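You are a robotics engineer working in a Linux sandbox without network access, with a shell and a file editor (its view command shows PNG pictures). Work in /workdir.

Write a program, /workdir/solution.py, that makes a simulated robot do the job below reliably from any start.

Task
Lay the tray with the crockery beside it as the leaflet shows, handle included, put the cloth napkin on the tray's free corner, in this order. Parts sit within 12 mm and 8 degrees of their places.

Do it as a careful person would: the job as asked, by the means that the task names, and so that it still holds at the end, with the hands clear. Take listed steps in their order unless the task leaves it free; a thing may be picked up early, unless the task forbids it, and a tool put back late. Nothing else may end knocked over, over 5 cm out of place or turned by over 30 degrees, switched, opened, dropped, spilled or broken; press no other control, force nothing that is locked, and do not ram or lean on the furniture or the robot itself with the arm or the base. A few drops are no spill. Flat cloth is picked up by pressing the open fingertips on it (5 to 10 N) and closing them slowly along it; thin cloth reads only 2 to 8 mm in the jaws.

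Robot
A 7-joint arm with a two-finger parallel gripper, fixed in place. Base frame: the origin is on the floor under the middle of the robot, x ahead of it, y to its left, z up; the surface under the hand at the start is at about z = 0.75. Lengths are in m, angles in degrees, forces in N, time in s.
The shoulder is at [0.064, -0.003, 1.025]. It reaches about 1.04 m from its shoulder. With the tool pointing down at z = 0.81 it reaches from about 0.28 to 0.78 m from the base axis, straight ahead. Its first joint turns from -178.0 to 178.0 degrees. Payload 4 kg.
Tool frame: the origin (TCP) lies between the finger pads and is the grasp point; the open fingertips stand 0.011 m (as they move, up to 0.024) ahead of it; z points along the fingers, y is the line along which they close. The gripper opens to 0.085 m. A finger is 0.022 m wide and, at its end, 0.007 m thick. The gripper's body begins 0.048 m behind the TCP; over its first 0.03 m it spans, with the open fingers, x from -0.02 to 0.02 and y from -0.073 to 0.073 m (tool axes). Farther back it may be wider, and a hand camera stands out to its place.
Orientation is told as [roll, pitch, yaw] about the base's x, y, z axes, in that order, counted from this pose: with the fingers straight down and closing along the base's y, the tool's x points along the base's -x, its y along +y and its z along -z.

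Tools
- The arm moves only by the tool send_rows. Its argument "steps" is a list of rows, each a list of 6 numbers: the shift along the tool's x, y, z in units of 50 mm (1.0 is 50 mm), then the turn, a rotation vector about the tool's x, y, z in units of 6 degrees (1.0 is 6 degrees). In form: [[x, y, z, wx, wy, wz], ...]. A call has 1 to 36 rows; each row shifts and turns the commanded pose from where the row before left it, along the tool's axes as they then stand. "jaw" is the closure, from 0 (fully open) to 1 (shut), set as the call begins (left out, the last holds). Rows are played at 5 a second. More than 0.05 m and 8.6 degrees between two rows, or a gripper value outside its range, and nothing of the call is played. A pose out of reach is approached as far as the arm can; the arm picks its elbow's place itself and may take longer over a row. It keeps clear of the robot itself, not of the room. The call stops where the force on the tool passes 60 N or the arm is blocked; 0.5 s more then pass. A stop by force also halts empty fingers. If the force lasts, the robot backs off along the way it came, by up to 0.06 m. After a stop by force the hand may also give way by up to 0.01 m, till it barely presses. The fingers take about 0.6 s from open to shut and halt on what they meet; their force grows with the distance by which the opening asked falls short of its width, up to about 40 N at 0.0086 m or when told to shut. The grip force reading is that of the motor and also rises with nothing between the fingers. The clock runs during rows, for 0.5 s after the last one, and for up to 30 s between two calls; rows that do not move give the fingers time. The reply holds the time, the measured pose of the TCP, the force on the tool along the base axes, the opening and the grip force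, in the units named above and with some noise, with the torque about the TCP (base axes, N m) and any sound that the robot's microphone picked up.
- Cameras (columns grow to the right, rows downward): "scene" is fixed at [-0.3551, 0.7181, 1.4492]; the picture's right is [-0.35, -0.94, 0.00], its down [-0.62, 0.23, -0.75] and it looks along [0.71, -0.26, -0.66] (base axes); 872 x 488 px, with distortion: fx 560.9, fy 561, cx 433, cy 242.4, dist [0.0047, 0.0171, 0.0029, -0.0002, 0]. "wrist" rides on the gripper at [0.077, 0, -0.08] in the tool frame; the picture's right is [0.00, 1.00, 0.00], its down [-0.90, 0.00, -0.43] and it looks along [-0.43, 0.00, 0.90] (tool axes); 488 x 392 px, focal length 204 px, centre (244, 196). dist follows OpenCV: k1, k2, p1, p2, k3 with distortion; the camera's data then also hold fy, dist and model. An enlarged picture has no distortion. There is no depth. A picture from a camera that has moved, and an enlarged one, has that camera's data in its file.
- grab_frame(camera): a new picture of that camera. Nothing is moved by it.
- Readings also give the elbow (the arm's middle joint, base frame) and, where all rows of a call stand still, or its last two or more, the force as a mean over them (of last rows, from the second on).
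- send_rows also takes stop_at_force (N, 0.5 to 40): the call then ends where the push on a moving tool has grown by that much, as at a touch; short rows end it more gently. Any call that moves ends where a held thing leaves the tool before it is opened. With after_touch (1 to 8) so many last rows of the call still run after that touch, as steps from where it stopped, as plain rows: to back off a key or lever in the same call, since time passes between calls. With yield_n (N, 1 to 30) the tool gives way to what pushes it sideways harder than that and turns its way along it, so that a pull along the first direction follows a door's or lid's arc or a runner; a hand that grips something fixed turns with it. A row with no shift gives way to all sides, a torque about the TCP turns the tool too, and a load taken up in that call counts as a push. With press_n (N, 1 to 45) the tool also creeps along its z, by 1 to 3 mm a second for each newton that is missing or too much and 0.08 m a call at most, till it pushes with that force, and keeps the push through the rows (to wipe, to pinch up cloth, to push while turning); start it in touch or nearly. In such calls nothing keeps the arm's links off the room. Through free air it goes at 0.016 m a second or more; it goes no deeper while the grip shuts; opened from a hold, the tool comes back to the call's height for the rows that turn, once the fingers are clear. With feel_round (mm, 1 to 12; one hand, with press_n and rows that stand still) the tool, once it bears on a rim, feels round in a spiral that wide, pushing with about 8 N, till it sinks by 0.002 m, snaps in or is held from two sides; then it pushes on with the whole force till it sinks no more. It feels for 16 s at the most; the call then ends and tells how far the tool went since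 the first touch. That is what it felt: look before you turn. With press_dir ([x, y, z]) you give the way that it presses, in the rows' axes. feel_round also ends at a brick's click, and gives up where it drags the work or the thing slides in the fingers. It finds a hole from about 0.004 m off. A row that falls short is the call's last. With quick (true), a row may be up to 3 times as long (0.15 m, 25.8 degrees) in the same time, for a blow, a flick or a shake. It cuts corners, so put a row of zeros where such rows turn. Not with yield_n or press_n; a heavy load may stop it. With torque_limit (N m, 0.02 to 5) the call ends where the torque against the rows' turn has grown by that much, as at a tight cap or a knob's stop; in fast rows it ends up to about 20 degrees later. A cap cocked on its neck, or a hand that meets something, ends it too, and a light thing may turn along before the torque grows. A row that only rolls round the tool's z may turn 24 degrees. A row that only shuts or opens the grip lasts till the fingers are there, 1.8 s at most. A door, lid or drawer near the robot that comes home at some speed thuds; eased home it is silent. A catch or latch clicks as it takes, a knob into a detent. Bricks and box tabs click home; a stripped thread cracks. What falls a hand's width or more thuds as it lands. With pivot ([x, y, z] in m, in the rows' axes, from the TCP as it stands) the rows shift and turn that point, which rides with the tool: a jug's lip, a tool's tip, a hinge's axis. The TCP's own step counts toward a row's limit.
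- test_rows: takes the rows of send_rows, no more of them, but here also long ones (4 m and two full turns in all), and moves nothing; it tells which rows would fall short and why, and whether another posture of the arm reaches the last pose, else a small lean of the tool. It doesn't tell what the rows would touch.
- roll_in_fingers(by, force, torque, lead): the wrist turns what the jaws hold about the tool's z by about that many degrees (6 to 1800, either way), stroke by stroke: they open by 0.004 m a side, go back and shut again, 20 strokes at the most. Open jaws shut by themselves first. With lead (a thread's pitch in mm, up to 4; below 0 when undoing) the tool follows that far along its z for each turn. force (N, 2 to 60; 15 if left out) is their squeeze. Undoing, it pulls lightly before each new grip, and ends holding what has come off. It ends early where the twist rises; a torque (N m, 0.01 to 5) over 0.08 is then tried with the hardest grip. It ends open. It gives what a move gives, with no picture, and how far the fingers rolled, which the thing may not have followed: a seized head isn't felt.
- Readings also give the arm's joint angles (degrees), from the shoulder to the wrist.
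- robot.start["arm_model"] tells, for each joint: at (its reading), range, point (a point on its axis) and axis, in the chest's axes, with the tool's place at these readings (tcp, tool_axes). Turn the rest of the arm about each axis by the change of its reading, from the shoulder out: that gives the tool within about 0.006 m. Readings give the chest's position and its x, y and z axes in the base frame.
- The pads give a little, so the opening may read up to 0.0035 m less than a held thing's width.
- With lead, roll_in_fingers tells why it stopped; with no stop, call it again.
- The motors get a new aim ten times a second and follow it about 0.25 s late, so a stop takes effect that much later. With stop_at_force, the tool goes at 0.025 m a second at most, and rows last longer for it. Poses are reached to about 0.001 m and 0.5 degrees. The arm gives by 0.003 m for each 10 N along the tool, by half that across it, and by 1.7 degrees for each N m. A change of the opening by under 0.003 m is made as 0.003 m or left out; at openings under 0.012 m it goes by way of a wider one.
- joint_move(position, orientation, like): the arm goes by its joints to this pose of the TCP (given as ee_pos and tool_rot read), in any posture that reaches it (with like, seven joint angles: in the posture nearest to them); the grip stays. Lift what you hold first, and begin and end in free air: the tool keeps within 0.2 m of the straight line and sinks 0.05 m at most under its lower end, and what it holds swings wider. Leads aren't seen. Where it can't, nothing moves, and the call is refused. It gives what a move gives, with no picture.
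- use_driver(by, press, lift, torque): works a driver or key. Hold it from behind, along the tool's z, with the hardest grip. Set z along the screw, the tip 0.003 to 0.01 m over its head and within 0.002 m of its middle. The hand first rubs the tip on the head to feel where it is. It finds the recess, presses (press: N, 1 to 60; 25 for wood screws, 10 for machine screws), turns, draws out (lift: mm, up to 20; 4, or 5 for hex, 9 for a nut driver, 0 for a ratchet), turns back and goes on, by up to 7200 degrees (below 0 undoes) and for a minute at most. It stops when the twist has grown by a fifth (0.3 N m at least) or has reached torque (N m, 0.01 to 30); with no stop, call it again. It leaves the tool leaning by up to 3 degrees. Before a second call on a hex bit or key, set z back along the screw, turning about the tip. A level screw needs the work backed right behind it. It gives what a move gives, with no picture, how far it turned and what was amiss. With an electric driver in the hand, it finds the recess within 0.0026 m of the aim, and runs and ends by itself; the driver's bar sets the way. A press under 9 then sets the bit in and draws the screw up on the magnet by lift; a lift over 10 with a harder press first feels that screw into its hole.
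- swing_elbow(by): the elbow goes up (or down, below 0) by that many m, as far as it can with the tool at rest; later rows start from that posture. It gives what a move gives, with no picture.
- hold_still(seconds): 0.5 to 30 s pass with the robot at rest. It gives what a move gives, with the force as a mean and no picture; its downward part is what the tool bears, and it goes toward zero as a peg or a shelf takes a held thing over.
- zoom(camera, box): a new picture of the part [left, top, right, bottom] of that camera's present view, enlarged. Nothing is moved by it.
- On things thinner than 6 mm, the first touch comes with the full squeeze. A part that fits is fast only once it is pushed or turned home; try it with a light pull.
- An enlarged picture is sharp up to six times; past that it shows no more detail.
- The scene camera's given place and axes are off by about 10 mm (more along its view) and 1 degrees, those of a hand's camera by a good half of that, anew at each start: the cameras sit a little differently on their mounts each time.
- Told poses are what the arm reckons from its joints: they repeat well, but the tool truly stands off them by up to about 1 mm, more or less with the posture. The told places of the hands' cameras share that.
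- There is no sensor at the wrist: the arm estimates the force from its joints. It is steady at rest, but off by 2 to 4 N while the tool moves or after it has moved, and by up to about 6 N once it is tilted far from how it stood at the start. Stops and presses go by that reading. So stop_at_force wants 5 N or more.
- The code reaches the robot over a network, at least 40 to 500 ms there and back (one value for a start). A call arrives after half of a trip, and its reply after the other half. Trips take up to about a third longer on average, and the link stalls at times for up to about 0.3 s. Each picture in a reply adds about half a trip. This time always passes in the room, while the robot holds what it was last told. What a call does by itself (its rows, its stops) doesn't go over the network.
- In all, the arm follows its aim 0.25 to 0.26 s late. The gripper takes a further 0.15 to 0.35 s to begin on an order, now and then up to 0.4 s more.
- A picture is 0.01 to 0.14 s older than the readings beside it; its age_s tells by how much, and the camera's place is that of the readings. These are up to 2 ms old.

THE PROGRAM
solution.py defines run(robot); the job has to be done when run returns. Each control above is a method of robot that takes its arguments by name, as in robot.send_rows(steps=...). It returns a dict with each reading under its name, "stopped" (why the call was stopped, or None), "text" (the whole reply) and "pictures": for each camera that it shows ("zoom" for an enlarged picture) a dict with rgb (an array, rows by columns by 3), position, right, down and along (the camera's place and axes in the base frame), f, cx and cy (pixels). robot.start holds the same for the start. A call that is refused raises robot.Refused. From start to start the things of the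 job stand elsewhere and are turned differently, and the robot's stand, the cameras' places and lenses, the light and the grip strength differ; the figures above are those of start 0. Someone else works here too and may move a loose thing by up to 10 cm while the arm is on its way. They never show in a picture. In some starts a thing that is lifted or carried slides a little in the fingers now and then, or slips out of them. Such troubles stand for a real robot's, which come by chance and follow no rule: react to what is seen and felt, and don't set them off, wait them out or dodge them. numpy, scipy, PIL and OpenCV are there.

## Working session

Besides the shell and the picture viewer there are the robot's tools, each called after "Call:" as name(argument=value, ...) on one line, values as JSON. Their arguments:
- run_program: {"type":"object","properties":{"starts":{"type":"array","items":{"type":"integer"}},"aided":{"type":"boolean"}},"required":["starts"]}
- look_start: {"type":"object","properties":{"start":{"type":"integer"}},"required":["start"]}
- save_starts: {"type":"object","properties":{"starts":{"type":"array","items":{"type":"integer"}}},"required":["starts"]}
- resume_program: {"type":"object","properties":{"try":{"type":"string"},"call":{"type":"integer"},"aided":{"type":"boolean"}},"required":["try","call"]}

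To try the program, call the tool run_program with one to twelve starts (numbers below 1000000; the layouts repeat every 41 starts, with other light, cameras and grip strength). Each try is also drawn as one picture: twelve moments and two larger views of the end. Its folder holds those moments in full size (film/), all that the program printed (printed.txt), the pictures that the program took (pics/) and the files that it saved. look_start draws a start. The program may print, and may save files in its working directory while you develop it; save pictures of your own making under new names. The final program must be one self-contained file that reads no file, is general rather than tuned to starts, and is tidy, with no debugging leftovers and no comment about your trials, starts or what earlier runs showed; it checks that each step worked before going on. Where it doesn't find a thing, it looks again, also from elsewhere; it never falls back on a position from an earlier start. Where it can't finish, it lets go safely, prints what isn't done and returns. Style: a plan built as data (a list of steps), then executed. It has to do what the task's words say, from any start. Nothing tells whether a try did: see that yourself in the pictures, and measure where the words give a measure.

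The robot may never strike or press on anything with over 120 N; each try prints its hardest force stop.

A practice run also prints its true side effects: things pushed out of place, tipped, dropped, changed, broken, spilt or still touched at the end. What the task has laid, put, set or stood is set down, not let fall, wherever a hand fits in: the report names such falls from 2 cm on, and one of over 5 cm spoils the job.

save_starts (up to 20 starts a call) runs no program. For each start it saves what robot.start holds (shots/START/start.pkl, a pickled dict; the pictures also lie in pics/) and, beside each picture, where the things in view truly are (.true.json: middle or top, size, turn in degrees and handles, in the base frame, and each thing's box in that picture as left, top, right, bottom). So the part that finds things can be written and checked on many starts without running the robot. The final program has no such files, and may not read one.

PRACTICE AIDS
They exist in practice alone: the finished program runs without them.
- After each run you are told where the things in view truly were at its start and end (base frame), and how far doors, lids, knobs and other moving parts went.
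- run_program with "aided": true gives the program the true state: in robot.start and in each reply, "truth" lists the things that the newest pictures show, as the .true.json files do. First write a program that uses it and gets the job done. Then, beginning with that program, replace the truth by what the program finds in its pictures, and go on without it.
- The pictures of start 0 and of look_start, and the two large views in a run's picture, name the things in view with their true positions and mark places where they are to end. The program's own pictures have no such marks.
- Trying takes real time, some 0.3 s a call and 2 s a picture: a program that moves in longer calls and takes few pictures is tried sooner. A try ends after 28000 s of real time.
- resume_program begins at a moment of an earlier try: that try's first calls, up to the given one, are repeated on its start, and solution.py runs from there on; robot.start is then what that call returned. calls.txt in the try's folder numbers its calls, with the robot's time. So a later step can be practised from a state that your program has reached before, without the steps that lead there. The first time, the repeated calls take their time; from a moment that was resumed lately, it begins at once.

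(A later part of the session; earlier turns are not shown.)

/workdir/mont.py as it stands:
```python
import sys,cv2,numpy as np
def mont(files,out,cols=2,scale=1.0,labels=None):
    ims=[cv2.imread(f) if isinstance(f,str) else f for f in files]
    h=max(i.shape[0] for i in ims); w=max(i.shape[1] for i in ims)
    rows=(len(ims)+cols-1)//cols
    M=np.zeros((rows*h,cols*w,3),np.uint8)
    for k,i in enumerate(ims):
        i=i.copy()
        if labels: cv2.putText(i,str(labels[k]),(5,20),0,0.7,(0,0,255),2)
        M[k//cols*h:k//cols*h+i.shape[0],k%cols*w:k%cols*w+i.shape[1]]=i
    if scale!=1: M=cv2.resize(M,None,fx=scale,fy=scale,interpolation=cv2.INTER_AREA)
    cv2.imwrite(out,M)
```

View /workdir/tmp/m6.png

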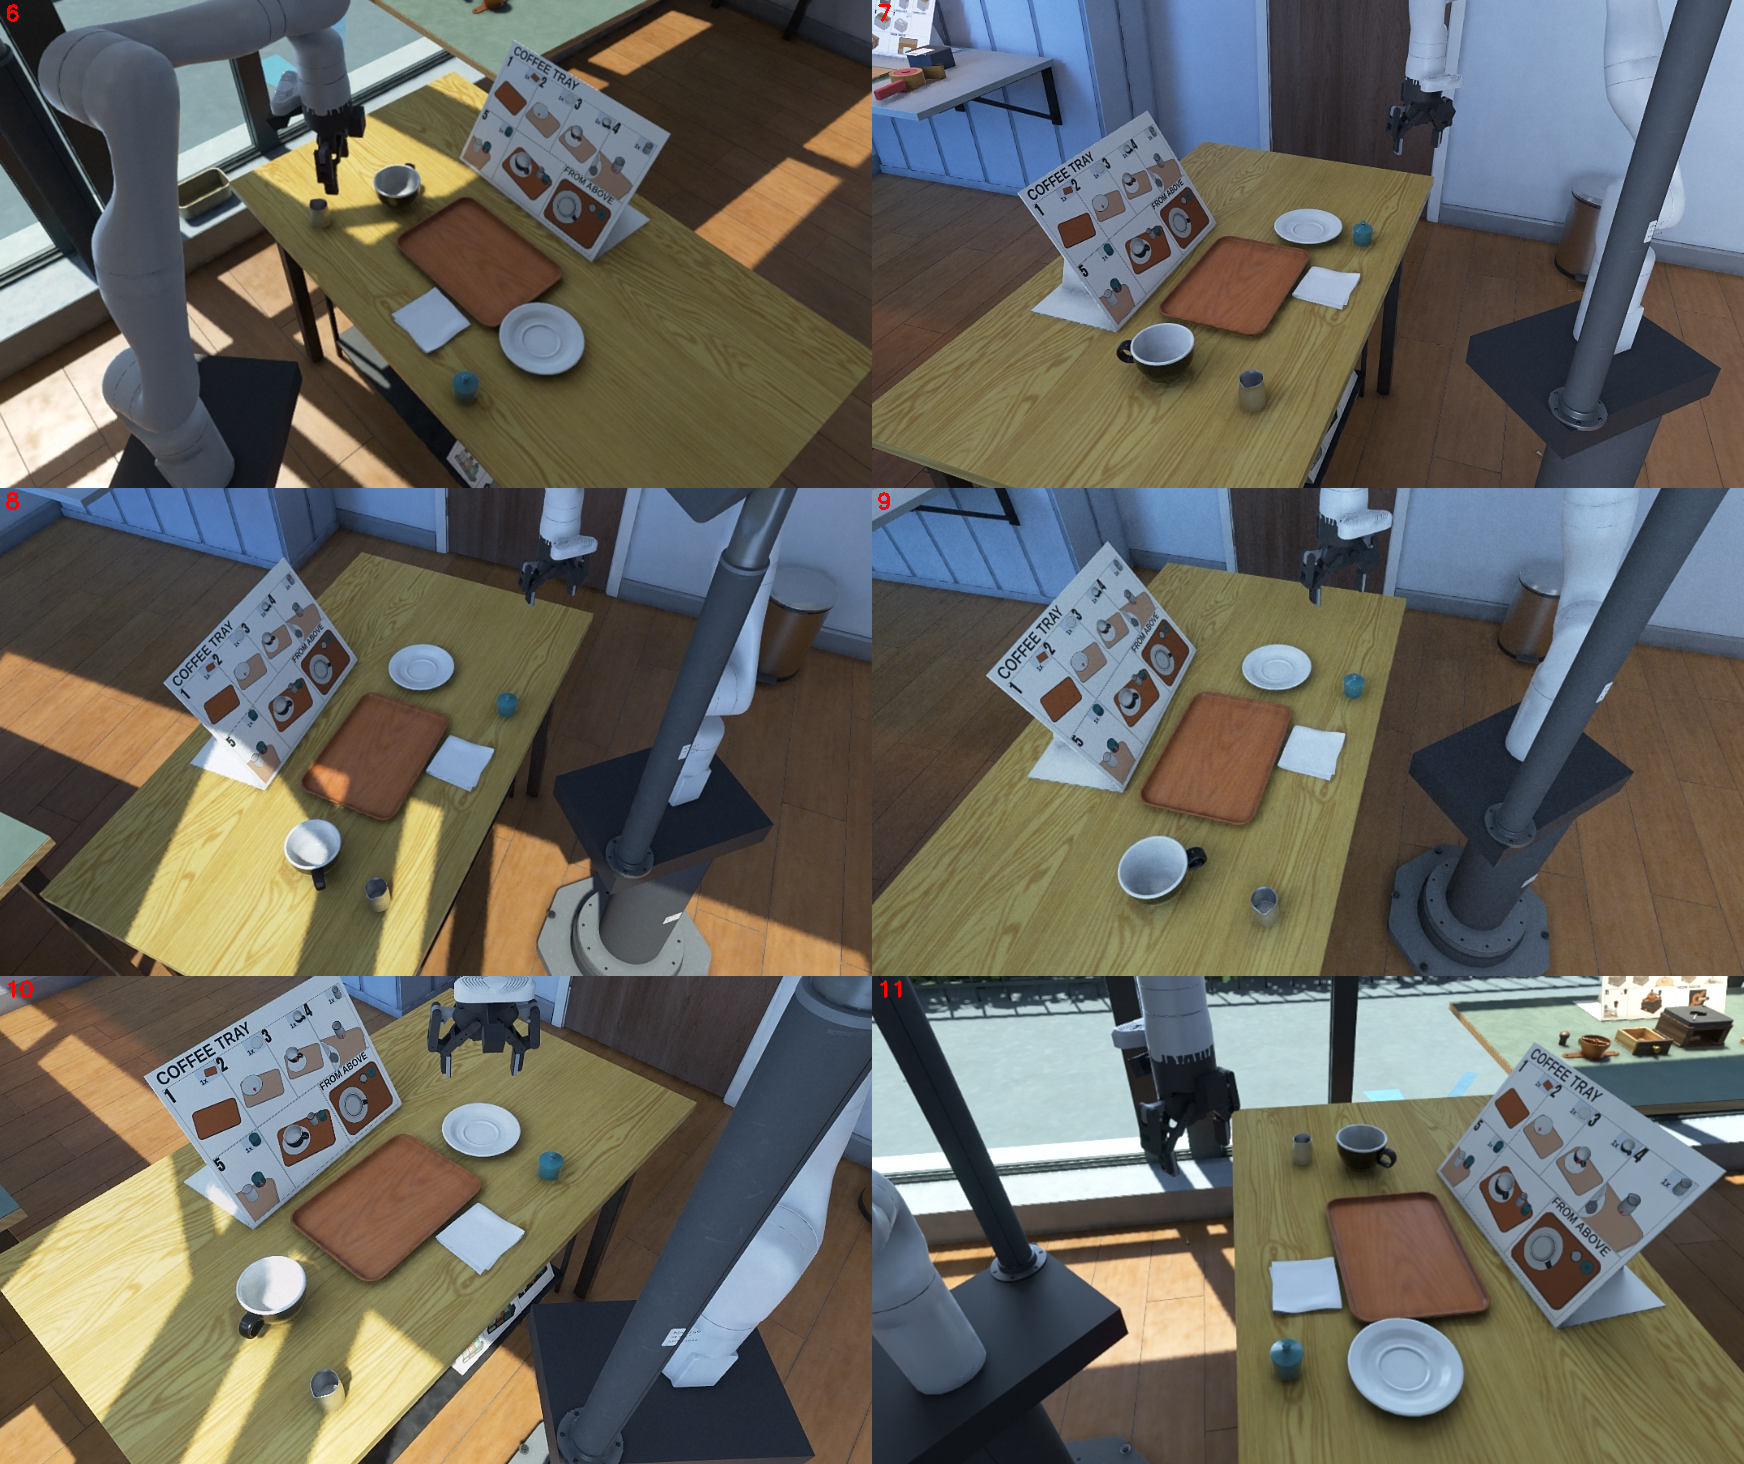

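```bash
cd /workdir; cat > tr.py <<'E'
import json,pickle,numpy as np
def truth(i):
    t={}
    for c in ('wrist','scene'):
        for x in json.load(open(f'shots/{i}/pics/000_{c}.true.json'))['things']: t[x['name']]=x
    return t
E
python3 -c "
from tr import *
for i in range(31):
    t=truth(i)
    d=pickle.load(open(f'shots/{i}/start.pkl','rb'))
    if 'wooden tray' not in t: print(i,t.keys(), t.get('tray\'s free corner')); continue
    tr=t['wooden tray']; a=np.radians(tr['yaw']); R=np.array([[np.cos(a),np.sin(a)],[-np.sin(a),np.cos(a)]])
    s=f'{i} ee {d[\"ee_pos\"]} tray {tr[\"centre\"]} {tr[\"yaw\"]}'
    for n in t:
        if n=='wooden tray': continue
        c=t[n].get('centre',t[n].get('top'))
        p=R@(np.array(c[:2])-tr['centre'][:2])
        s+=f' | {n.split()[-1]} {p[0]:.3f} {p[1]:.3f} {t[n].get(\"yaw\",0)-tr[\"yaw\"]:.0f}'
    print(s)
print()
for n in ['saucer','coffee cup','steel creamer','small sugar pot',\"tray's free corner\",'wooden tray']:
    S=set()
    for i in range(31):
        t=truth(i)
        if n in t: S.add((tuple(t[n]['size']),tuple(t[n].get('foot_top_z',[]))))
    print(n,S)
for i in range(31):
    d=pickle.load(open(f'shots/{i}/start.pkl','rb'))
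    p=d['pictures']['scene']; w=d['pictures']['wrist']
    print(i,p['position'],p['f'],p['rgb'].shape,p.get('model'),p.get('dist'),'|',w['f'],w['rgb'].shape,w.get('dist'),np.round(w['position']-d['ee_pos'],4),w['along'],d['chest position'],d['arm_model']['point'][1])
"
```

```text
0 ee [0.2855, 0.3605, 1.0676] tray [0.379, 0.589, 0.757] -44.0 | saucer 0.260 -0.083 185 | cup -0.273 -0.024 -6 | creamer -0.297 -0.138 13 | pot 0.219 -0.218 20 | napkin 0.052 -0.173 44 | corner 0.081 -0.034 0
1 ee [0.384, 0.2529, 1.004] tray [0.414, 0.554, 0.757] -44.0 | saucer 0.267 0.045 -20 | cup -0.290 -0.021 -34 | creamer -0.320 -0.174 -7 | pot 0.221 -0.173 -37 | napkin 0.053 -0.173 44 | corner 0.082 -0.035 0
2 ee [0.3145, 0.3576, 1.0881] tray [0.414, 0.554, 0.757] -44.0 | saucer 0.267 -0.035 177 | cup -0.292 -0.022 71 | creamer -0.323 -0.151 -16 | pot 0.213 -0.195 7 | napkin 0.053 -0.173 44 | corner 0.083 -0.034 0
3 dict_keys(['saucer', 'coffee cup', 'steel creamer', 'small sugar pot', 'cloth napkin', "tray's free corner"]) {'name': "tray's free corner", 'top': [0.52, 0.402, 0.754], 'size': [0.114, 0.12], 'yaw': -44.0}
4 dict_keys(['saucer', 'coffee cup', 'steel creamer', 'small sugar pot', 'cloth napkin', "tray's free corner"]) {'name': "tray's free corner", 'top': [0.52, 0.402, 0.754], 'size': [0.114, 0.12], 'yaw': -44.0}
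5 ee [0.439, 0.1364, 1.0546] tray [0.52, 0.448, 0.757] -44.0 | saucer 0.263 -0.077 182 | cup -0.249 -0.036 -84 | creamer -0.308 -0.169 14 | pot 0.248 -0.203 16 | napkin 0.053 -0.173 44 | corner 0.083 -0.034 0
6 ee [0.2418, 0.3908, 1.0689] tray [0.485, 0.483, 0.757] -44.0 | saucer 0.225 -0.051 -1 | cup -0.250 -0.003 117 | creamer -0.306 -0.183 12 | pot 0.209 -0.228 -8 | napkin 0.053 -0.173 44 | corner 0.082 -0.035 0
7 dict_keys(['saucer', 'coffee cup', 'steel creamer', 'small sugar pot', 'cloth napkin', "tray's free corner"]) {'name': "tray's free corner", 'top': [0.52, 0.472, 0.754], 'size': [0.114, 0.12], 'yaw': -44.0}
8 dict_keys(['saucer', 'coffee cup', 'steel creamer', 'small sugar pot', 'cloth napkin', "tray's free corner"]) {'name': "tray's free corner", 'top': [0.379, 0.472, 0.754], 'size': [0.114, 0.12], 'yaw': -44.0}
9 ee [0.3586, 0.2877, 1.0291] tray [0.343, 0.554, 0.757] -44.0 | saucer 0.263 -0.039 81 | cup -0.274 -0.011 -51 | creamer -0.287 -0.177 16 | pot 0.239 -0.221 -24 | napkin 0.053 -0.173 44 | corner 0.083 -0.034 0
10 ee [0.3487, 0.2995, 1.0715] tray [0.379, 0.448, 0.757] -44.0 | saucer 0.255 -0.014 11 | cup -0.282 -0.023 197 | creamer -0.317 -0.191 12 | pot 0.258 -0.176 26 | napkin 0.052 -0.173 44 | corner 0.082 -0.035 0 | leaflet 0.003 0.250 5
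11 ee [0.2595, 0.3387, 1.0124] tray [0.449, 0.589, 0.757] -44.0 | saucer 0.233 -0.056 3 | cup -0.267 -0.001 46 | creamer -0.310 -0.130 -26 | pot 0.206 -0.216 7 | napkin 0.053 -0.173 44 | corner 0.082 -0.033 0
12 ee [0.4612, 0.2866, 1.0208] tray [0.414, 0.554, 0.757] -44.0 | saucer 0.258 -0.044 -15 | cup -0.295 -0.003 148 | creamer -0.287 -0.138 -11 | pot 0.210 -0.210 12 | napkin 0.053 -0.173 44 | corner 0.082 -0.035 0
13 ee [0.3649, 0.2887, 1.0412] tray [0.485, 0.483, 0.757] -44.0 | saucer 0.268 0.007 173 | cup -0.300 0.017 130 | creamer -0.290 -0.183 -9 | pot 0.203 -0.185 -17 | napkin 0.053 -0.173 44 | corner 0.082 -0.035 0
14 dict_keys(['saucer', 'coffee cup', 'steel creamer', 'small sugar pot', 'cloth napkin', "tray's free corner"]) {'name': "tray's free corner", 'top': [0.591, 0.402, 0.754], 'size': [0.114, 0.12], 'yaw': -44.0}
15 dict_keys(['saucer', 'coffee cup', 'steel creamer', 'small sugar pot', 'cloth napkin', "tray's free corner"]) {'name': "tray's free corner", 'top': [0.591, 0.402, 0.754], 'size': [0.114, 0.12], 'yaw': -44.0}
16 dict_keys(['saucer', 'coffee cup', 'steel creamer', 'small sugar pot', 'cloth napkin', "tray's free corner"]) {'name': "tray's free corner", 'top': [0.449, 0.402, 0.754], 'size': [0.114, 0.12], 'yaw': -44.0}
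17 dict_keys(['saucer', 'coffee cup', 'steel creamer', 'small sugar pot', 'cloth napkin', "tray's free corner"]) {'name': "tray's free corner", 'top': [0.414, 0.508, 0.754], 'size': [0.114, 0.12], 'yaw': -44.0}
18 ee [0.2599, 0.3792, 1.0338] tray [0.45, 0.518, 0.757] -44.0 | saucer 0.259 -0.034 -4 | cup -0.226 -0.006 -66 | creamer -0.304 -0.164 -23 | pot 0.237 -0.219 0 | napkin 0.052 -0.173 44 | corner 0.081 -0.034 0
19 ee [0.4848, 0.245, 0.9938] tray [0.379, 0.589, 0.757] -44.0 | saucer 0.248 0.002 -3 | cup -0.298 -0.010 124 | creamer -0.309 -0.138 13 | pot 0.252 -0.175 18 | napkin 0.052 -0.173 44 | corner 0.081 -0.034 0
20 dict_keys(['saucer', 'coffee cup', 'steel creamer', 'small sugar pot', 'cloth napkin', "tray's free corner"]) {'name': "tray's free corner", 'top': [0.485, 0.366, 0.754], 'size': [0.114, 0.12], 'yaw': -44.0}
21 dict_keys(['saucer', 'coffee cup', 'steel creamer', 'small sugar pot', 'cloth napkin', "tray's free corner"]) {'name': "tray's free corner", 'top': [0.52, 0.402, 0.754], 'size': [0.114, 0.12], 'yaw': -44.0}
22 dict_keys(['saucer', 'coffee cup', 'steel creamer', 'small sugar pot', 'cloth napkin', "tray's free corner"]) {'name': "tray's free corner", 'top': [0.702, 0.016, 0.754], 'size': [0.114, 0.12], 'yaw': -89.0}
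23 dict_keys(['saucer', 'coffee cup', 'steel creamer', 'small sugar pot', 'cloth napkin', "tray's free corner"]) {'name': "tray's free corner", 'top': [0.449, 0.472, 0.754], 'size': [0.114, 0.12], 'yaw': -44.0}
24 ee [0.3142, 0.3673, 1.0464] tray [0.414, 0.554, 0.757] -44.0 | saucer 0.255 -0.033 -1 | cup -0.272 -0.043 87 | creamer -0.292 -0.160 7 | pot 0.264 -0.197 -33 | napkin 0.053 -0.173 44 | corner 0.082 -0.035 0
25 dict_keys(['saucer', 'coffee cup', 'steel creamer', 'small sugar pot', 'cloth napkin', "tray's free corner"]) {'name': "tray's free corner", 'top': [0.485, 0.366, 0.754], 'size': [0.114, 0.12], 'yaw': -44.0}
26 dict_keys(['saucer', 'coffee cup', 'steel creamer', 'small sugar pot', 'cloth napkin', "tray's free corner"]) {'name': "tray's free corner", 'top': [0.379, 0.472, 0.754], 'size': [0.114, 0.12], 'yaw': -44.0}
27 dict_keys(['saucer', 'coffee cup', 'steel creamer', 'small sugar pot', 'cloth napkin', "tray's free corner"]) {'name': "tray's free corner", 'top': [0.449, 0.402, 0.754], 'size': [0.114, 0.12], 'yaw': -44.0}
28 dict_keys(['saucer', 'coffee cup', 'steel creamer', 'small sugar pot', 'cloth napkin', "tray's free corner"]) {'name': "tray's free corner", 'top': [0.449, 0.543, 0.754], 'size': [0.114, 0.12], 'yaw': -44.0}
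29 dict_keys(['saucer', 'coffee cup', 'steel creamer', 'small sugar pot', 'cloth napkin', "tray's free corner"]) {'name': "tray's free corner", 'top': [0.45, 0.472, 0.754], 'size': [0.114, 0.12], 'yaw': -44.0}
30 ee [0.0502, 0.3732, 1.073] tray [0.308, 0.518, 0.757] -44.0 | saucer 0.286 -0.040 189 | cup -0.250 -0.006 105 | creamer -0.319 -0.127 -28 | pot 0.256 -0.186 -30 | napkin 0.053 -0.173 44 | corner 0.081 -0.034 0

saucer {((0.155, 0.155, 0.023), (0.75, 0.773))}
coffee cup {((0.133, 0.104, 0.069), (0.75, 0.819))}
steel creamer {((0.043, 0.043, 0.054), (0.75, 0.804))}
small sugar pot {((0.046, 0.046, 0.056), (0.75, 0.806))}
tray's free corner {((0.114, 0.12), ())}
wooden tray {((0.306, 0.222, 0.015), (0.75, 0.765))}
0 [-0.3551  0.7181  1.4492] 560.9 (488, 872, 3) radial [ 0.0047  0.0171  0.0029 -0.0002  0.    ] | 204.3 (392, 488, 3) None [-0.0769 -0.0005  0.0808] [ 0.4315  0.001  -0.9021] [-0.0001, -0.0001, 1.0248] [0.0644, -0.0031, 0.0]
1 [-0.9161  0.7353  2.0181] 651.1 (488, 872, 3) radial [ 0.0047  0.0171  0.0029 -0.0002  0.    ] | 204.3 (392, 488, 3) None [-0.075   0.0001  0.0778] [ 0.4315  0.0028 -0.9021] [-0.0001, 0.0, 1.0249] [0.0621, -0.0049, 0.0]
2 [-0.2201  0.4514  1.6035] 570.3 (488, 872, 3) radial [ 0.0047  0.0171  0.0029 -0.0002  0.    ] | 204.3 (392, 488, 3) None [-0.0775 -0.0004  0.0807] [ 4.305e-01 -5.000e-04 -9.026e-01] [0.0, 0.0, 1.0248] [0.0644, -0.0031, 0.0]
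3 [-0.5264  0.5914  1.6739] 651.1 (488, 872, 3) radial [ 0.0047  0.0171  0.0029 -0.0002  0.    ] | 204.3 (392, 488, 3) None [-0.0764  0.0001  0.081 ] [ 4.299e-01 -4.000e-04 -9.029e-01] [0.0, 0.0, 1.0248] [0.0579, -0.005, 0.0]
4 [-0.3345  0.5606  1.3684] 562.0 (488, 872, 3) radial [ 0.0047  0.0171  0.0029 -0.0002  0.    ] | 204.3 (392, 488, 3) None [-0.0773 -0.0006  0.0807] [ 0.4284  0.0014 -0.9036] [0.0001, 0.0001, 1.0247] [0.0581, -0.005, 0.0]
5 [-0.2833  0.7681  1.7718] 651.1 (488, 872, 3) radial [ 0.0047  0.0171  0.0029 -0.0002  0.    ] | 204.3 (392, 488, 3) None [-0.0766  0.0001  0.0809] [ 0.4301  0.0011 -0.9028] [-0.0002, -0.0001, 1.0247] [0.0579, -0.005, 0.0]
6 [ 0.483  -0.4066  1.8028] 651.1 (488, 872, 3) radial [ 0.0047  0.0171  0.0029 -0.0002  0.    ] | 204.3 (392, 488, 3) None [-0.0772 -0.0005  0.0808] [ 4.307e-01 -4.000e-04 -9.025e-01] [-0.0001, 0.0, 1.025] [0.0648, -0.0024, 0.0]
7 [-0.564   0.8942  1.5236] 651.1 (488, 872, 3) radial [ 0.0047  0.0171  0.0029 -0.0002  0.    ] | 204.3 (392, 488, 3) None [-0.0774 -0.0004  0.0807] [ 0.4315  0.     -0.9021] [-0.0, 0.0001, 1.0248] [0.059, -0.0053, 0.0]
8 [-0.5394  0.702   1.8556] 651.1 (488, 872, 3) radial [ 0.0047  0.0171  0.0029 -0.0002  0.    ] | 204.3 (392, 488, 3) None [-0.0766  0.0004  0.081 ] [ 4.315e-01  5.000e-04 -9.022e-01] [-0.0, 0.0001, 1.0249] [0.0583, -0.0051, 0.0]
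9 [-0.3168  0.7441  1.5342] 523.2 (488, 872, 3) radial [ 0.0047  0.0171  0.0029 -0.0002  0.    ] | 204.3 (392, 488, 3) None [-0.0769 -0.0006  0.0806] [ 4.311e-01  2.000e-04 -9.022e-01] [-0.0001, -0.0003, 1.0247] [0.0634, -0.0041, 0.0]
10 [-0.3212  0.4018  1.559 ] 587.9 (488, 872, 3) radial [ 0.0047  0.0171  0.0029 -0.0002  0.    ] | 204.3 (392, 488, 3) None [-0.0776  0.0003  0.0806] [ 0.4314 -0.0015 -0.9022] [0.0, 0.0001, 1.0246] [0.0637, -0.0039, 0.0]
11 [ 0.7569 -0.059   1.4176] 546.9 (488, 872, 3) radial [ 0.0047  0.0171  0.0029 -0.0002  0.    ] | 204.3 (392, 488, 3) None [-0.0768 -0.0001  0.0806] [ 0.4306  0.0016 -0.9026] [0.0001, 0.0, 1.0248] [0.0646, -0.0028, 0.0]
12 [-0.4365  0.5716  1.3818] 650.0 (488, 872, 3) radial [ 0.0047  0.0171  0.0029 -0.0002  0.    ] | 204.3 (392, 488, 3) None [-0.0774 -0.0003  0.0811] [ 4.306e-01  2.000e-04 -9.025e-01] [0.0, 0.0, 1.0248] [0.0624, -0.0048, 0.0]
13 [-0.2275  0.7046  1.5184] 539.2 (488, 872, 3) radial [ 0.0047  0.0171  0.0029 -0.0002  0.    ] | 204.3 (392, 488, 3) None [-0.0772  0.0006  0.081 ] [ 0.43    0.     -0.9029] [-0.0001, -0.0001, 1.0247] [0.0633, -0.0043, 0.0]
14 [ 0.4458 -0.6704  1.6279] 651.1 (488, 872, 3) radial [ 0.0047  0.0171  0.0029 -0.0002  0.    ] | 204.3 (392, 488, 3) None [-0.0768 -0.0008  0.0809] [ 0.4292  0.0015 -0.9032] [-0.0, -0.0, 1.0246] [0.0654, 0.0003, 0.0]
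15 [ 0.4929 -0.1225  1.6262] 583.6 (488, 872, 3) radial [ 0.0047  0.0171  0.0029 -0.0002  0.    ] | 204.3 (392, 488, 3) None [-0.0776  0.0001  0.0808] [ 0.4325  0.0015 -0.9016] [0.0, -0.0001, 1.0249] [0.0645, 0.003, 0.0]
16 [-0.4235  0.4707  1.9079] 651.1 (488, 872, 3) radial [ 0.0047  0.0171  0.0029 -0.0002  0.    ] | 204.3 (392, 488, 3) None [-0.0769  0.0008  0.0811] [ 4.297e-01 -2.000e-04 -9.030e-01] [-0.0001, 0.0001, 1.0248] [0.057, -0.0045, 0.0]
17 [ 0.6029 -0.2268  1.8858] 651.1 (488, 872, 3) radial [ 0.0047  0.0171  0.0029 -0.0002  0.    ] | 204.3 (392, 488, 3) None [-0.0767  0.0007  0.0808] [ 4.297e-01  4.000e-04 -9.030e-01] [0.0, -0.0002, 1.0248] [0.0652, -0.0014, 0.0]
18 [-0.2219  0.8479  1.3766] 543.9 (488, 872, 3) radial [ 0.0047  0.0171  0.0029 -0.0002  0.    ] | 204.3 (392, 488, 3) None [-0.0775  0.0001  0.0809] [ 0.4312  0.001  -0.9023] [-0.0001, 0.0002, 1.0248] [0.0647, -0.0027, 0.0]
19 [-0.5075  0.5446  1.8704] 651.1 (488, 872, 3) radial [ 0.0047  0.0171  0.0029 -0.0002  0.    ] | 204.3 (392, 488, 3) None [-0.0762 -0.0003  0.0808] [ 4.293e-01  9.000e-04 -9.032e-01] [-0.0001, -0.0, 1.0248] [0.0615, -0.0052, 0.0]
20 [-0.5087  0.5719  1.7756] 651.1 (488, 872, 3) radial [ 0.0047  0.0171  0.0029 -0.0002  0.    ] | 204.3 (392, 488, 3) None [-0.0767  0.0005  0.0807] [ 4.307e-01  4.000e-04 -9.025e-01] [0.0001, 0.0002, 1.025] [0.0574, -0.0047, 0.0]
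21 [-0.0733  0.5966  1.6094] 494.9 (488, 872, 3) radial [ 0.0047  0.0171  0.0029 -0.0002  0.    ] | 204.3 (392, 488, 3) None [-0.077   0.0007  0.0811] [ 0.4294  0.0017 -0.9031] [0.0001, -0.0, 1.0248] [0.0575, -0.0048, 0.0]
22 [0.1453 0.8716 1.74  ] 651.1 (488, 872, 3) radial [ 0.0047  0.0171  0.0029 -0.0002  0.    ] | 204.3 (392, 488, 3) None [-0.0773  0.0002  0.0808] [ 4.308e-01  3.000e-04 -9.024e-01] [-0.0001, -0.0002, 1.0248] [0.0578, -0.0049, 0.0]
23 [ 0.3841 -0.2308  1.4581] 592.5 (488, 872, 3) radial [ 0.0047  0.0171  0.0029 -0.0002  0.    ] | 204.3 (392, 488, 3) None [-0.0768  0.0006  0.0809] [ 4.315e-01  9.000e-04 -9.021e-01] [-0.0002, -0.0001, 1.0249] [0.0654, 0.0, 0.0]
24 [-0.4038  0.8145  1.7976] 651.1 (488, 872, 3) radial [ 0.0047  0.0171  0.0029 -0.0002  0.    ] | 204.3 (392, 488, 3) None [-0.0776 -0.0002  0.0809] [ 0.4301  0.0013 -0.9027] [-0.0002, -0.0002, 1.0248] [0.0644, -0.0031, 0.0]
25 [-0.264   0.5345  1.5132] 557.9 (488, 872, 3) radial [ 0.0047  0.0171  0.0029 -0.0002  0.    ] | 204.3 (392, 488, 3) None [-0.0771 -0.0008  0.0805] [ 0.4287  0.0037 -0.9034] [-0.0001, -0.0001, 1.0249] [0.0565, -0.004, 0.0]
26 [ 0.6117 -0.0623  1.5475] 554.3 (488, 872, 3) radial [ 0.0047  0.0171  0.0029 -0.0002  0.    ] | 204.3 (392, 488, 3) None [-0.0765  0.      0.0807] [ 0.429   0.     -0.9033] [0.0, -0.0001, 1.0249] [0.0654, 0.0, 0.0]
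27 [-0.2776  0.5648  1.5728] 509.8 (488, 872, 3) radial [ 0.0047  0.0171  0.0029 -0.0002  0.    ] | 204.3 (392, 488, 3) None [-0.077  -0.0011  0.0809] [ 0.429   0.0013 -0.9033] [-0.0001, 0.0, 1.025] [0.0577, -0.0049, 0.0]
28 [-0.2529  0.6238  1.6266] 527.9 (488, 872, 3) radial [ 0.0047  0.0171  0.0029 -0.0002  0.    ] | 204.3 (392, 488, 3) None [-0.0773  0.0006  0.0811] [ 4.296e-01  3.000e-04 -9.030e-01] [0.0, -0.0, 1.0248] [0.0566, -0.0042, 0.0]
29 [ 0.5375 -0.2016  1.446 ] 562.2 (488, 872, 3) radial [ 0.0047  0.0171  0.0029 -0.0002  0.    ] | 204.3 (392, 488, 3) None [-0.0764 -0.0005  0.081 ] [ 0.4303 -0.     -0.9027] [-0.0002, -0.0001, 1.0248] [0.0654, 0.0003, 0.0]
30 [ 0.5527 -0.2315  1.9071] 651.1 (488, 872, 3) radial [ 0.0047  0.0171  0.0029 -0.0002  0.    ] | 204.3 (392, 488, 3) None [-0.077   0.0003  0.0809] [ 4.296e-01  6.000e-04 -9.030e-01] [-0.0002, 0.0001, 1.0248] [0.0654, 0.0001, 0.0]
```

Call:
save_starts(starts=[31,32,33,34,35,36,37,38,39,40])

```text
shots/31: start.pkl, pics/000_scene.true.json, pics/000_wrist.true.json
shots/32: start.pkl, pics/000_scene.true.json, pics/000_wrist.true.json
shots/33: start.pkl, pics/000_scene.true.json, pics/000_wrist.true.json
shots/34: start.pkl, pics/000_scene.true.json, pics/000_wrist.true.json
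shots/35: start.pkl, pics/000_scene.true.json, pics/000_wrist.true.json
shots/36: start.pkl, pics/000_scene.true.json, pics/000_wrist.true.json
shots/37: start.pkl, pics/000_scene.true.json, pics/000_wrist.true.json
shots/38: start.pkl, pics/000_scene.true.json, pics/000_wrist.true.json
shots/39: start.pkl, pics/000_scene.true.json, pics/000_wrist.true.json
shots/40: start.pkl, pics/000_scene.true.json, pics/000_wrist.true.json
```

```bash
cd /workdir; python3 -c "
from mont import *
mont([f'shots/{i}/pics/000_scene.png' for i in range(12,24)],f'tmp/ma.png',cols=3,scale=0.75,labels=range(12,24))
mont([f'shots/{i}/pics/000_scene.png' for i in range(24,41)],f'tmp/mb.png',cols=3,scale=0.66,labels=range(24,41))
from tr import *
for i in range(31,41):
    t=truth(i); print(i,{k.split()[-1]:(v.get('centre',v.get('top'))[:2],v.get('yaw')) for k,v in t.items()})
print(truth(10)[[k for k in truth(10) if 'leaf' in k][0]])
"
```

```text
31 {'saucer': ([0.684, 0.313], -49.0), 'cup': ([0.35, 0.63], -137.0), 'creamer': ([0.205, 0.604], -58.0), 'pot': ([0.542, 0.237], -18.0), 'napkin': ([0.438, 0.358], None), 'corner': ([0.555, 0.437], -44.0)}
32 {'saucer': ([0.589, 0.298], -49.0), 'cup': ([0.131, 0.641], 155.0), 'creamer': ([0.054, 0.536], -60.0), 'pot': ([0.396, 0.136], -33.0), 'napkin': ([0.296, 0.287], None), 'corner': ([0.414, 0.366], -44.0), 'tray': ([0.379, 0.448], -44.0)}
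33 {'saucer': ([0.581, 0.353], -46.0), 'cup': ([0.228, 0.796], 56.0), 'creamer': ([0.073, 0.7], -44.0), 'pot': ([0.467, 0.254], -15.0), 'napkin': ([0.367, 0.428], None), 'corner': ([0.485, 0.508], -44.0), 'tray': ([0.449, 0.589], -44.0)}
34 {'saucer': ([0.529, 0.296], -146.0), 'cup': ([0.179, 0.674], -103.0), 'creamer': ([0.025, 0.597], -33.0), 'pot': ([0.393, 0.228], -52.0), 'napkin': ([0.296, 0.357], None), 'corner': ([0.414, 0.437], -44.0)}
35 {'saucer': ([0.59, 0.211], -45.0), 'cup': ([0.267, 0.633], -28.0), 'creamer': ([0.122, 0.571], -9.0), 'pot': ([0.486, 0.11], -71.0), 'napkin': ([0.367, 0.287], None), 'corner': ([0.485, 0.366], -44.0), 'tray': ([0.45, 0.448], -44.0), 'leaflet': ([0.696, 0.574], -37.0)}
36 {'saucer': ([0.538, 0.31], -142.0), 'cup': ([0.151, 0.666], 110.0), 'creamer': ([-0.009, 0.564], -72.0), 'pot': ([0.376, 0.201], -24.0), 'napkin': ([0.261, 0.322], None), 'corner': ([0.379, 0.402], -44.0), 'tray': ([0.343, 0.483], -44.0)}
37 {'saucer': ([0.643, 0.275], -55.0), 'cup': ([0.282, 0.604], 52.0), 'creamer': ([0.135, 0.606], -63.0), 'pot': ([0.52, 0.194], -56.0), 'napkin': ([0.402, 0.322], None), 'corner': ([0.52, 0.402], -44.0)}
38 {'saucer': ([0.696, 0.247], -134.0), 'cup': ([0.258, 0.59], -82.0), 'creamer': ([0.152, 0.483], -68.0), 'pot': ([0.525, 0.067], -19.0), 'napkin': ([0.402, 0.251], None), 'corner': ([0.52, 0.331], -44.0), 'tray': ([0.485, 0.412], -44.0)}
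39 {'saucer': ([0.593, 0.392], -45.0), 'cup': ([0.273, 0.689], -134.0), 'creamer': ([0.13, 0.718], -17.0), 'pot': ([0.451, 0.293], -47.0), 'napkin': ([0.367, 0.428], None), 'corner': ([0.485, 0.508], -44.0), 'tray': ([0.45, 0.589], -44.0)}
40 {'saucer': ([0.583, 0.356], -37.0), 'cup': ([0.242, 0.781], 144.0), 'creamer': ([0.147, 0.686], -32.0), 'pot': ([0.449, 0.287], -37.0), 'napkin': ([0.367, 0.428], None), 'corner': ([0.485, 0.508], -44.0), 'tray': ([0.449, 0.589], -44.0)}
{'name': 'leaflet', 'centre': [0.555, 0.626, 0.883], 'size': [0.42, 0.193, 0.265], 'yaw': -39.0, 'tilt': 0, 'foot_top_z': [0.75, 1.015], 'box': [144, -4, 402, 253]}
```

View /workdir/tmp/ma.png

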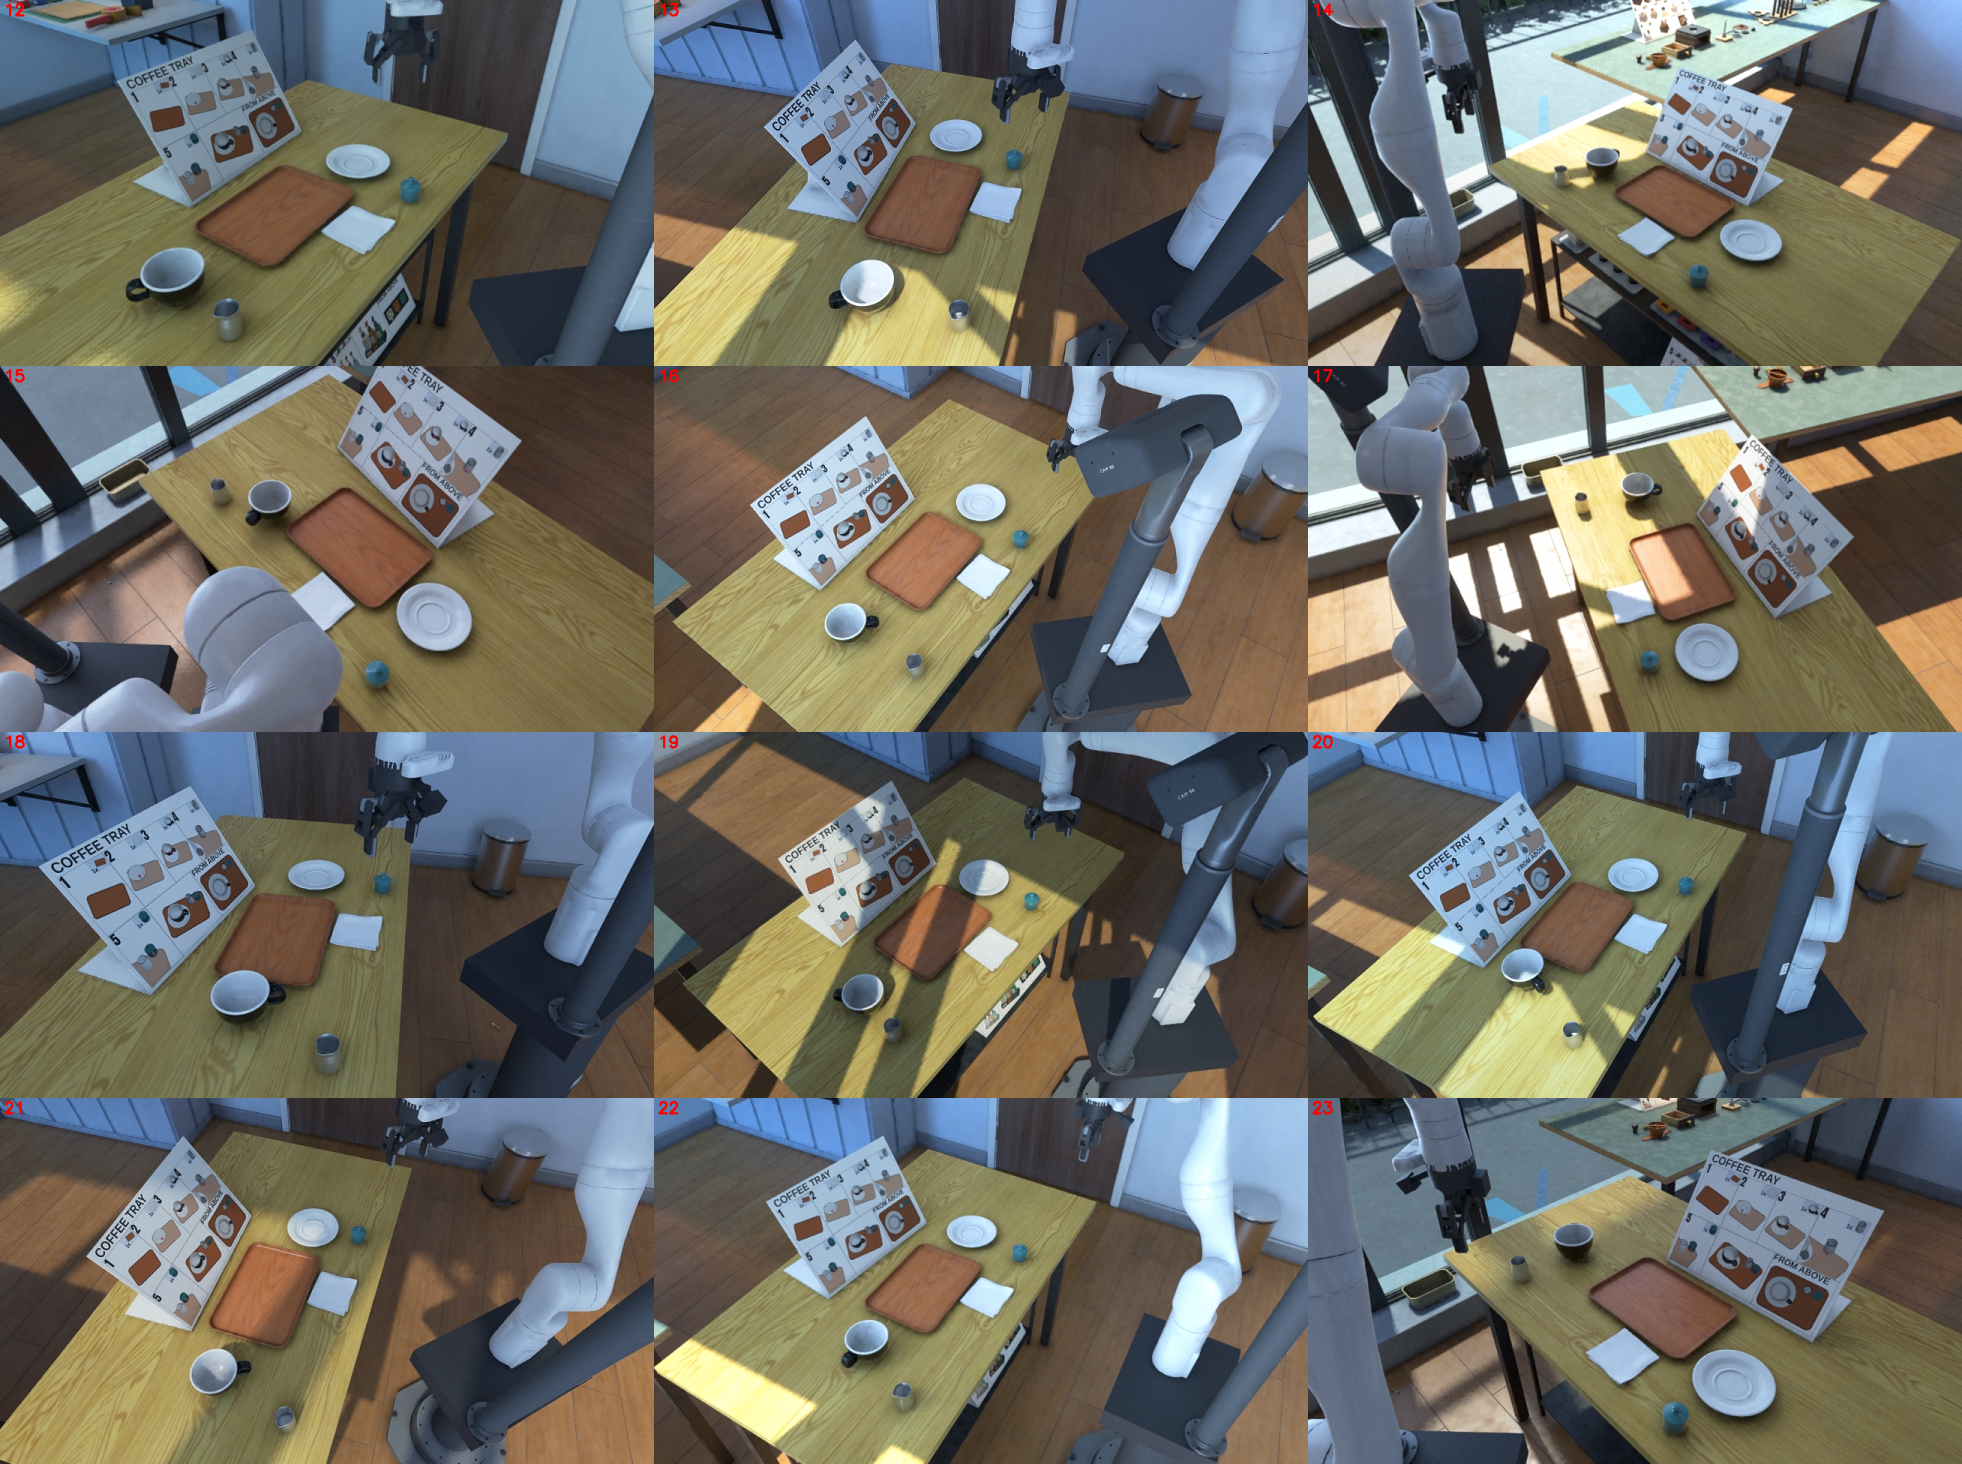

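```bash
cd /workdir; cat > solution.py <<'E'
import pickle, numpy as np
def run(robot):
    print(robot.start.keys()); print(robot.start.get('truth'))
    out={}
    for n,b in dict(leaf=[40,55,350,345],above=[245,140,350,245],fin=[200,195,290,280],s4=[235,80,320,175],s23=[150,110,270,220],s5=[130,230,230,340],cup=[215,330,320,430],cream=[300,390,380,460],sau=[405,155,530,245],nap=[400,235,510,320]).items():
        r=robot.zoom(camera='scene',box=b)
        print(n,r['text'],{k:(v if k!='rgb' else v.shape) for k,v in r['pictures']['zoom'].items()})
        out[n]=r['pictures']['zoom']
    pickle.dump(out,open('z.pkl','wb'))
E
```

```text
(no output)
```

Call:
run_program(starts=[0], aided=true)

```text
start 0: the program ran to its end; ended at 1 s after 10 calls; force stops 0; side effects: none; picture: runs/004_start0/film.png
truly, at the start (base frame, m): saucer middle [0.508, 0.349, 0.761], turned 141.0 degrees; coffee cup middle [0.166, 0.761, 0.784], turned -50.0 degrees; steel creamer middle [0.07, 0.696, 0.777], turned -31.0 degrees; small sugar pot middle [0.385, 0.28, 0.778], turned -24.0 degrees; cloth napkin middle [0.296, 0.428, 0.752], its own corners [[0.218, 0.436, 0.751], [0.224, 0.422, 0.753], [0.226, 0.428, 0.753], [0.224, 0.431, 0.755]], 28% lying open; tray's free corner top [0.414, 0.508, 0.754], turned -44.0 degrees; wooden tray middle [0.379, 0.589, 0.757], turned -44.0 degrees
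truly, at the end (base frame, m): saucer middle [0.508, 0.349, 0.761], turned 141.0 degrees; coffee cup middle [0.166, 0.761, 0.784], turned -50.0 degrees; steel creamer middle [0.07, 0.696, 0.777], turned -31.0 degrees; small sugar pot middle [0.385, 0.28, 0.778], turned -24.0 degrees; cloth napkin middle [0.296, 0.428, 0.752], its own corners [[0.218, 0.436, 0.751], [0.224, 0.422, 0.753], [0.226, 0.428, 0.753], [0.224, 0.431, 0.755]], 28% lying open; tray's free corner top [0.414, 0.508, 0.754], turned -44.0 degrees; wooden tray middle [0.379, 0.589, 0.757], turned -44.0 degrees
87, 872, 3)}
fin 5.73 times; it has an f, cx and cy of its own {'position': array([-0.3551,  0.7181,  1.4492]), 'right': array([-0.3482, -0.9374,  0.    ]), 'down': array([-0.6153,  0.2285, -0.7544]), 'along': array([ 0.7072, -0.2627, -0.6564]), 'f': 3213.6, 'cx': 1511.8, 'cy': 272.6, 'age_s': 0.046, 'rgb': (487, 872, 3)}
s4 5.12 times; it has an f, cx and cy of its own {'position': array([-0.3551,  0.7181,  1.4492]), 'right': array([-0.3482, -0.9374,  0.    ]), 'down': array([-0.6153,  0.2285, -0.7544]), 'along': array([ 0.7072, -0.2627, -0.6564]), 'f': 2871.4, 'cx': 1231.8, 'cy': 832.9, 'age_s': 0.036, 'rgb': (487, 872, 3)}
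s23 4.43 times; it has an f, cx and cy of its own {'position': array([-0.3551,  0.7181,  1.4492]), 'right': array([-0.3482, -0.9374,  0.    ]), 'down': array([-0.6153,  0.2285, -0.7544]), 'along': array([ 0.7072, -0.2627, -0.6564]), 'f': 2482.3, 'cx': 1421.2, 'cy': 587.0, 'age_s': 0.049, 'rgb': (487, 872, 3)}
s5 4.43 times; it has an f, cx and cy of its own {'position': array([-0.3551,  0.7181,  1.4492]), 'right': array([-0.3482, -0.9374,  0.    ]), 'down': array([-0.6153,  0.2285, -0.7544]), 'along': array([ 0.7072, -0.2627, -0.6564]), 'f': 2486.0, 'cx': 1554.3, 'cy': 56.6, 'age_s': 0.029, 'rgb': (487, 872, 3)}
cup 4.89 times; it has an f, cx and cy of its own {'position': array([-0.3551,  0.7181,  1.4492]), 'right': array([-0.3482, -0.9374,  0.    ]), 'down': array([-0.6153,  0.2285, -0.7544]), 'along': array([ 0.7072, -0.2627, -0.6564]), 'f': 2742.9, 'cx': 1243.0, 'cy': -425.9, 'age_s': 0.032, 'rgb': (487, 872, 3)}
cream 7.00 times; it has an f, cx and cy of its own {'position': array([-0.3551,  0.7181,  1.4492]), 'right': array([-0.3482, -0.9374,  0.    ]), 'down': array([-0.6153,  0.2285, -0.7544]), 'along': array([ 0.7072, -0.2627, -0.6564]), 'f': 3928.9, 'cx': 1085.3, 'cy': -1029.7, 'age_s': 0.032, 'rgb': (487, 872, 3)}
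sau 5.40 times; it has an f, cx and cy of its own {'position': array([-0.3551,  0.7181,  1.4492]), 'right': array([-0.3482, -0.9374,  0.    ]), 'down': array([-0.6153,  0.2285, -0.7544]), 'along': array([ 0.7072, -0.2627, -0.6564]), 'f': 3031.5, 'cx': 249.5, 'cy': 473.2, 'age_s': 0.045, 'rgb': (487, 872, 3)}
nap 5.73 times; it has an f, cx and cy of its own {'position': array([-0.3551,  0.7181,  1.4492]), 'right': array([-0.3482, -0.9374,  0.    ]), 'down': array([-0.6153,  0.2285, -0.7544]), 'along': array([ 0.7072, -0.2627, -0.6564]), 'f': 3216.6, 'cx': 309.7, 'cy': 42.7, 'age_s': 0.035, 'rgb': (487, 872, 3)}
```

```bash
cd /workdir; ls -R runs/004_start0 | head -60; python3 -c "
from mont import *
import pickle
z=pickle.load(open('runs/004_start0/z.pkl','rb'))
mont([z[k]['rgb'][...,::-1] for k in ['leaf','above','fin','s4','s23','s5']],'tmp/a.png')
mont([z[k]['rgb'][...,::-1] for k in ['cup','cream','sau','nap']],'tmp/b.png')
"; head -c 2500 runs/004_start0/printed.txt
```

```text
runs/004_start0:
calls.txt
film
film.png
pics
printed.txt
solution.py
z.pkl

runs/004_start0/film:
00_0s.png
01_0s.png
02_0s.png
03_0s.png
04_0s.png
05_0s.png
06_1s.png
07_1s.png
08_1s.png
09_1s.png
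10_1s.png
11_1s.png

runs/004_start0/pics:
000_scene.json
000_scene.png
000_wrist.json
000_wrist.png
001_zoom.json
001_zoom.png
002_zoom.json
002_zoom.png
003_zoom.json
003_zoom.png
004_zoom.json
004_zoom.png
005_zoom.json
005_zoom.png
006_zoom.json
006_zoom.png
007_zoom.json
007_zoom.png
008_zoom.json
008_zoom.png
009_zoom.json
009_zoom.png
010_zoom.json
010_zoom.png
dict_keys(['stopped', 'text', 'time', 'ee_pos', 'tool_rot', 'force', 'ft_torque', 'gripper_width', 'grip_force', 'joint angles', 'elbow', 'chest position', 'chest axes', 'truth', 'pictures', 'arm_model'])
[{'name': 'saucer', 'centre': [0.508, 0.349, 0.761], 'size': [0.155, 0.155, 0.023], 'yaw': 141.0, 'tilt': 0, 'foot_top_z': [0.75, 0.773]}, {'name': 'coffee cup', 'centre': [0.166, 0.761, 0.784], 'size': [0.133, 0.104, 0.069], 'yaw': -50.0, 'tilt': 0, 'foot_top_z': [0.75, 0.819]}, {'name': 'steel creamer', 'centre': [0.07, 0.696, 0.777], 'size': [0.043, 0.043, 0.054], 'yaw': -31.0, 'tilt': 0, 'foot_top_z': [0.75, 0.804]}, {'name': 'small sugar pot', 'centre': [0.385, 0.28, 0.778], 'size': [0.046, 0.046, 0.056], 'yaw': -24.0, 'tilt': 0, 'foot_top_z': [0.75, 0.806]}, {'name': 'cloth napkin', 'centre': [0.296, 0.428, 0.752], 'corners': [[0.373, 0.425, 0.753], [0.298, 0.507, 0.755], [0.218, 0.436, 0.751], [0.297, 0.351, 0.761]], 'top_z': 0.761, 'own_corners': [[0.218, 0.436, 0.751], [0.224, 0.422, 0.753], [0.226, 0.428, 0.753], [0.224, 0.431, 0.755]], 'lies_open': 0.28}, {'name': "tray's free corner", 'top': [0.414, 0.508, 0.754], 'size': [0.114, 0.12], 'yaw': -44.0}, {'name': 'wooden tray', 'centre': [0.379, 0.589, 0.757], 'size': [0.306, 0.222, 0.015], 'yaw': -44.0, 'tilt': 0, 'foot_top_z': [0.75, 0.765]}]
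leaf 1.68 times; it has an f, cx and cy of its own {'position': array([-0.3551,  0.7181,  1.4492]), 'right': array([-0.3482, -0.9374,  0.    ]), 'down': array([-0.6153,  0.2285, -0.7544]), 'along': array([ 0.7072, -0.2627, -0.6564]), 'f': 942.1, 'cx': 740.8, 'cy': 315.4, 'age_s': 0.042, 'rgb': (487, 872, 3)}
above 4.63 times; it has an f, cx and cy of its own {'position': array([-0.3551,  0.7181,  1.4492]), 'right': array([-0.3482, -0.9374,  0.    ]), 'down': array([-0.6153,  0.2285, -0.7544]), 'along': array([ 0.7072, -0.2627, -0.6564]), 'f': 2597.1, 'cx': 1063.1, 'cy': 475.2, 'age_s': 0.032, 'rgb': (487, 872, 3)}
fin 5.73 times; it has an f, cx and cy of its own {'position': array([-0.3551,  0.7181,  1.4492]), 'right': array([-0.3482, -0.9374,  0.    ]), 'down': array([-0.6153,  0.2285, -0.7544]), 'along': array([ 0.7072, -0.2627, -0.6564]), 'f': 3213.6, 'cx': 1511.8, 'cy': 272.6, 'age_s': 0.046, 'rgb': (487, 872, 3)}
s4 5.12 times; it has an f, cx and cy of its own {'position': array([-0.3551,  0.7181,  1.4492]), 'right': array([-0.3482, -0.9374,  0.    ]), 'down': array([-0.6153,  0.2285, -0.7544]), 'along': array([ 0.7072, -0.2627, -0.6564]), 'f': 287
```

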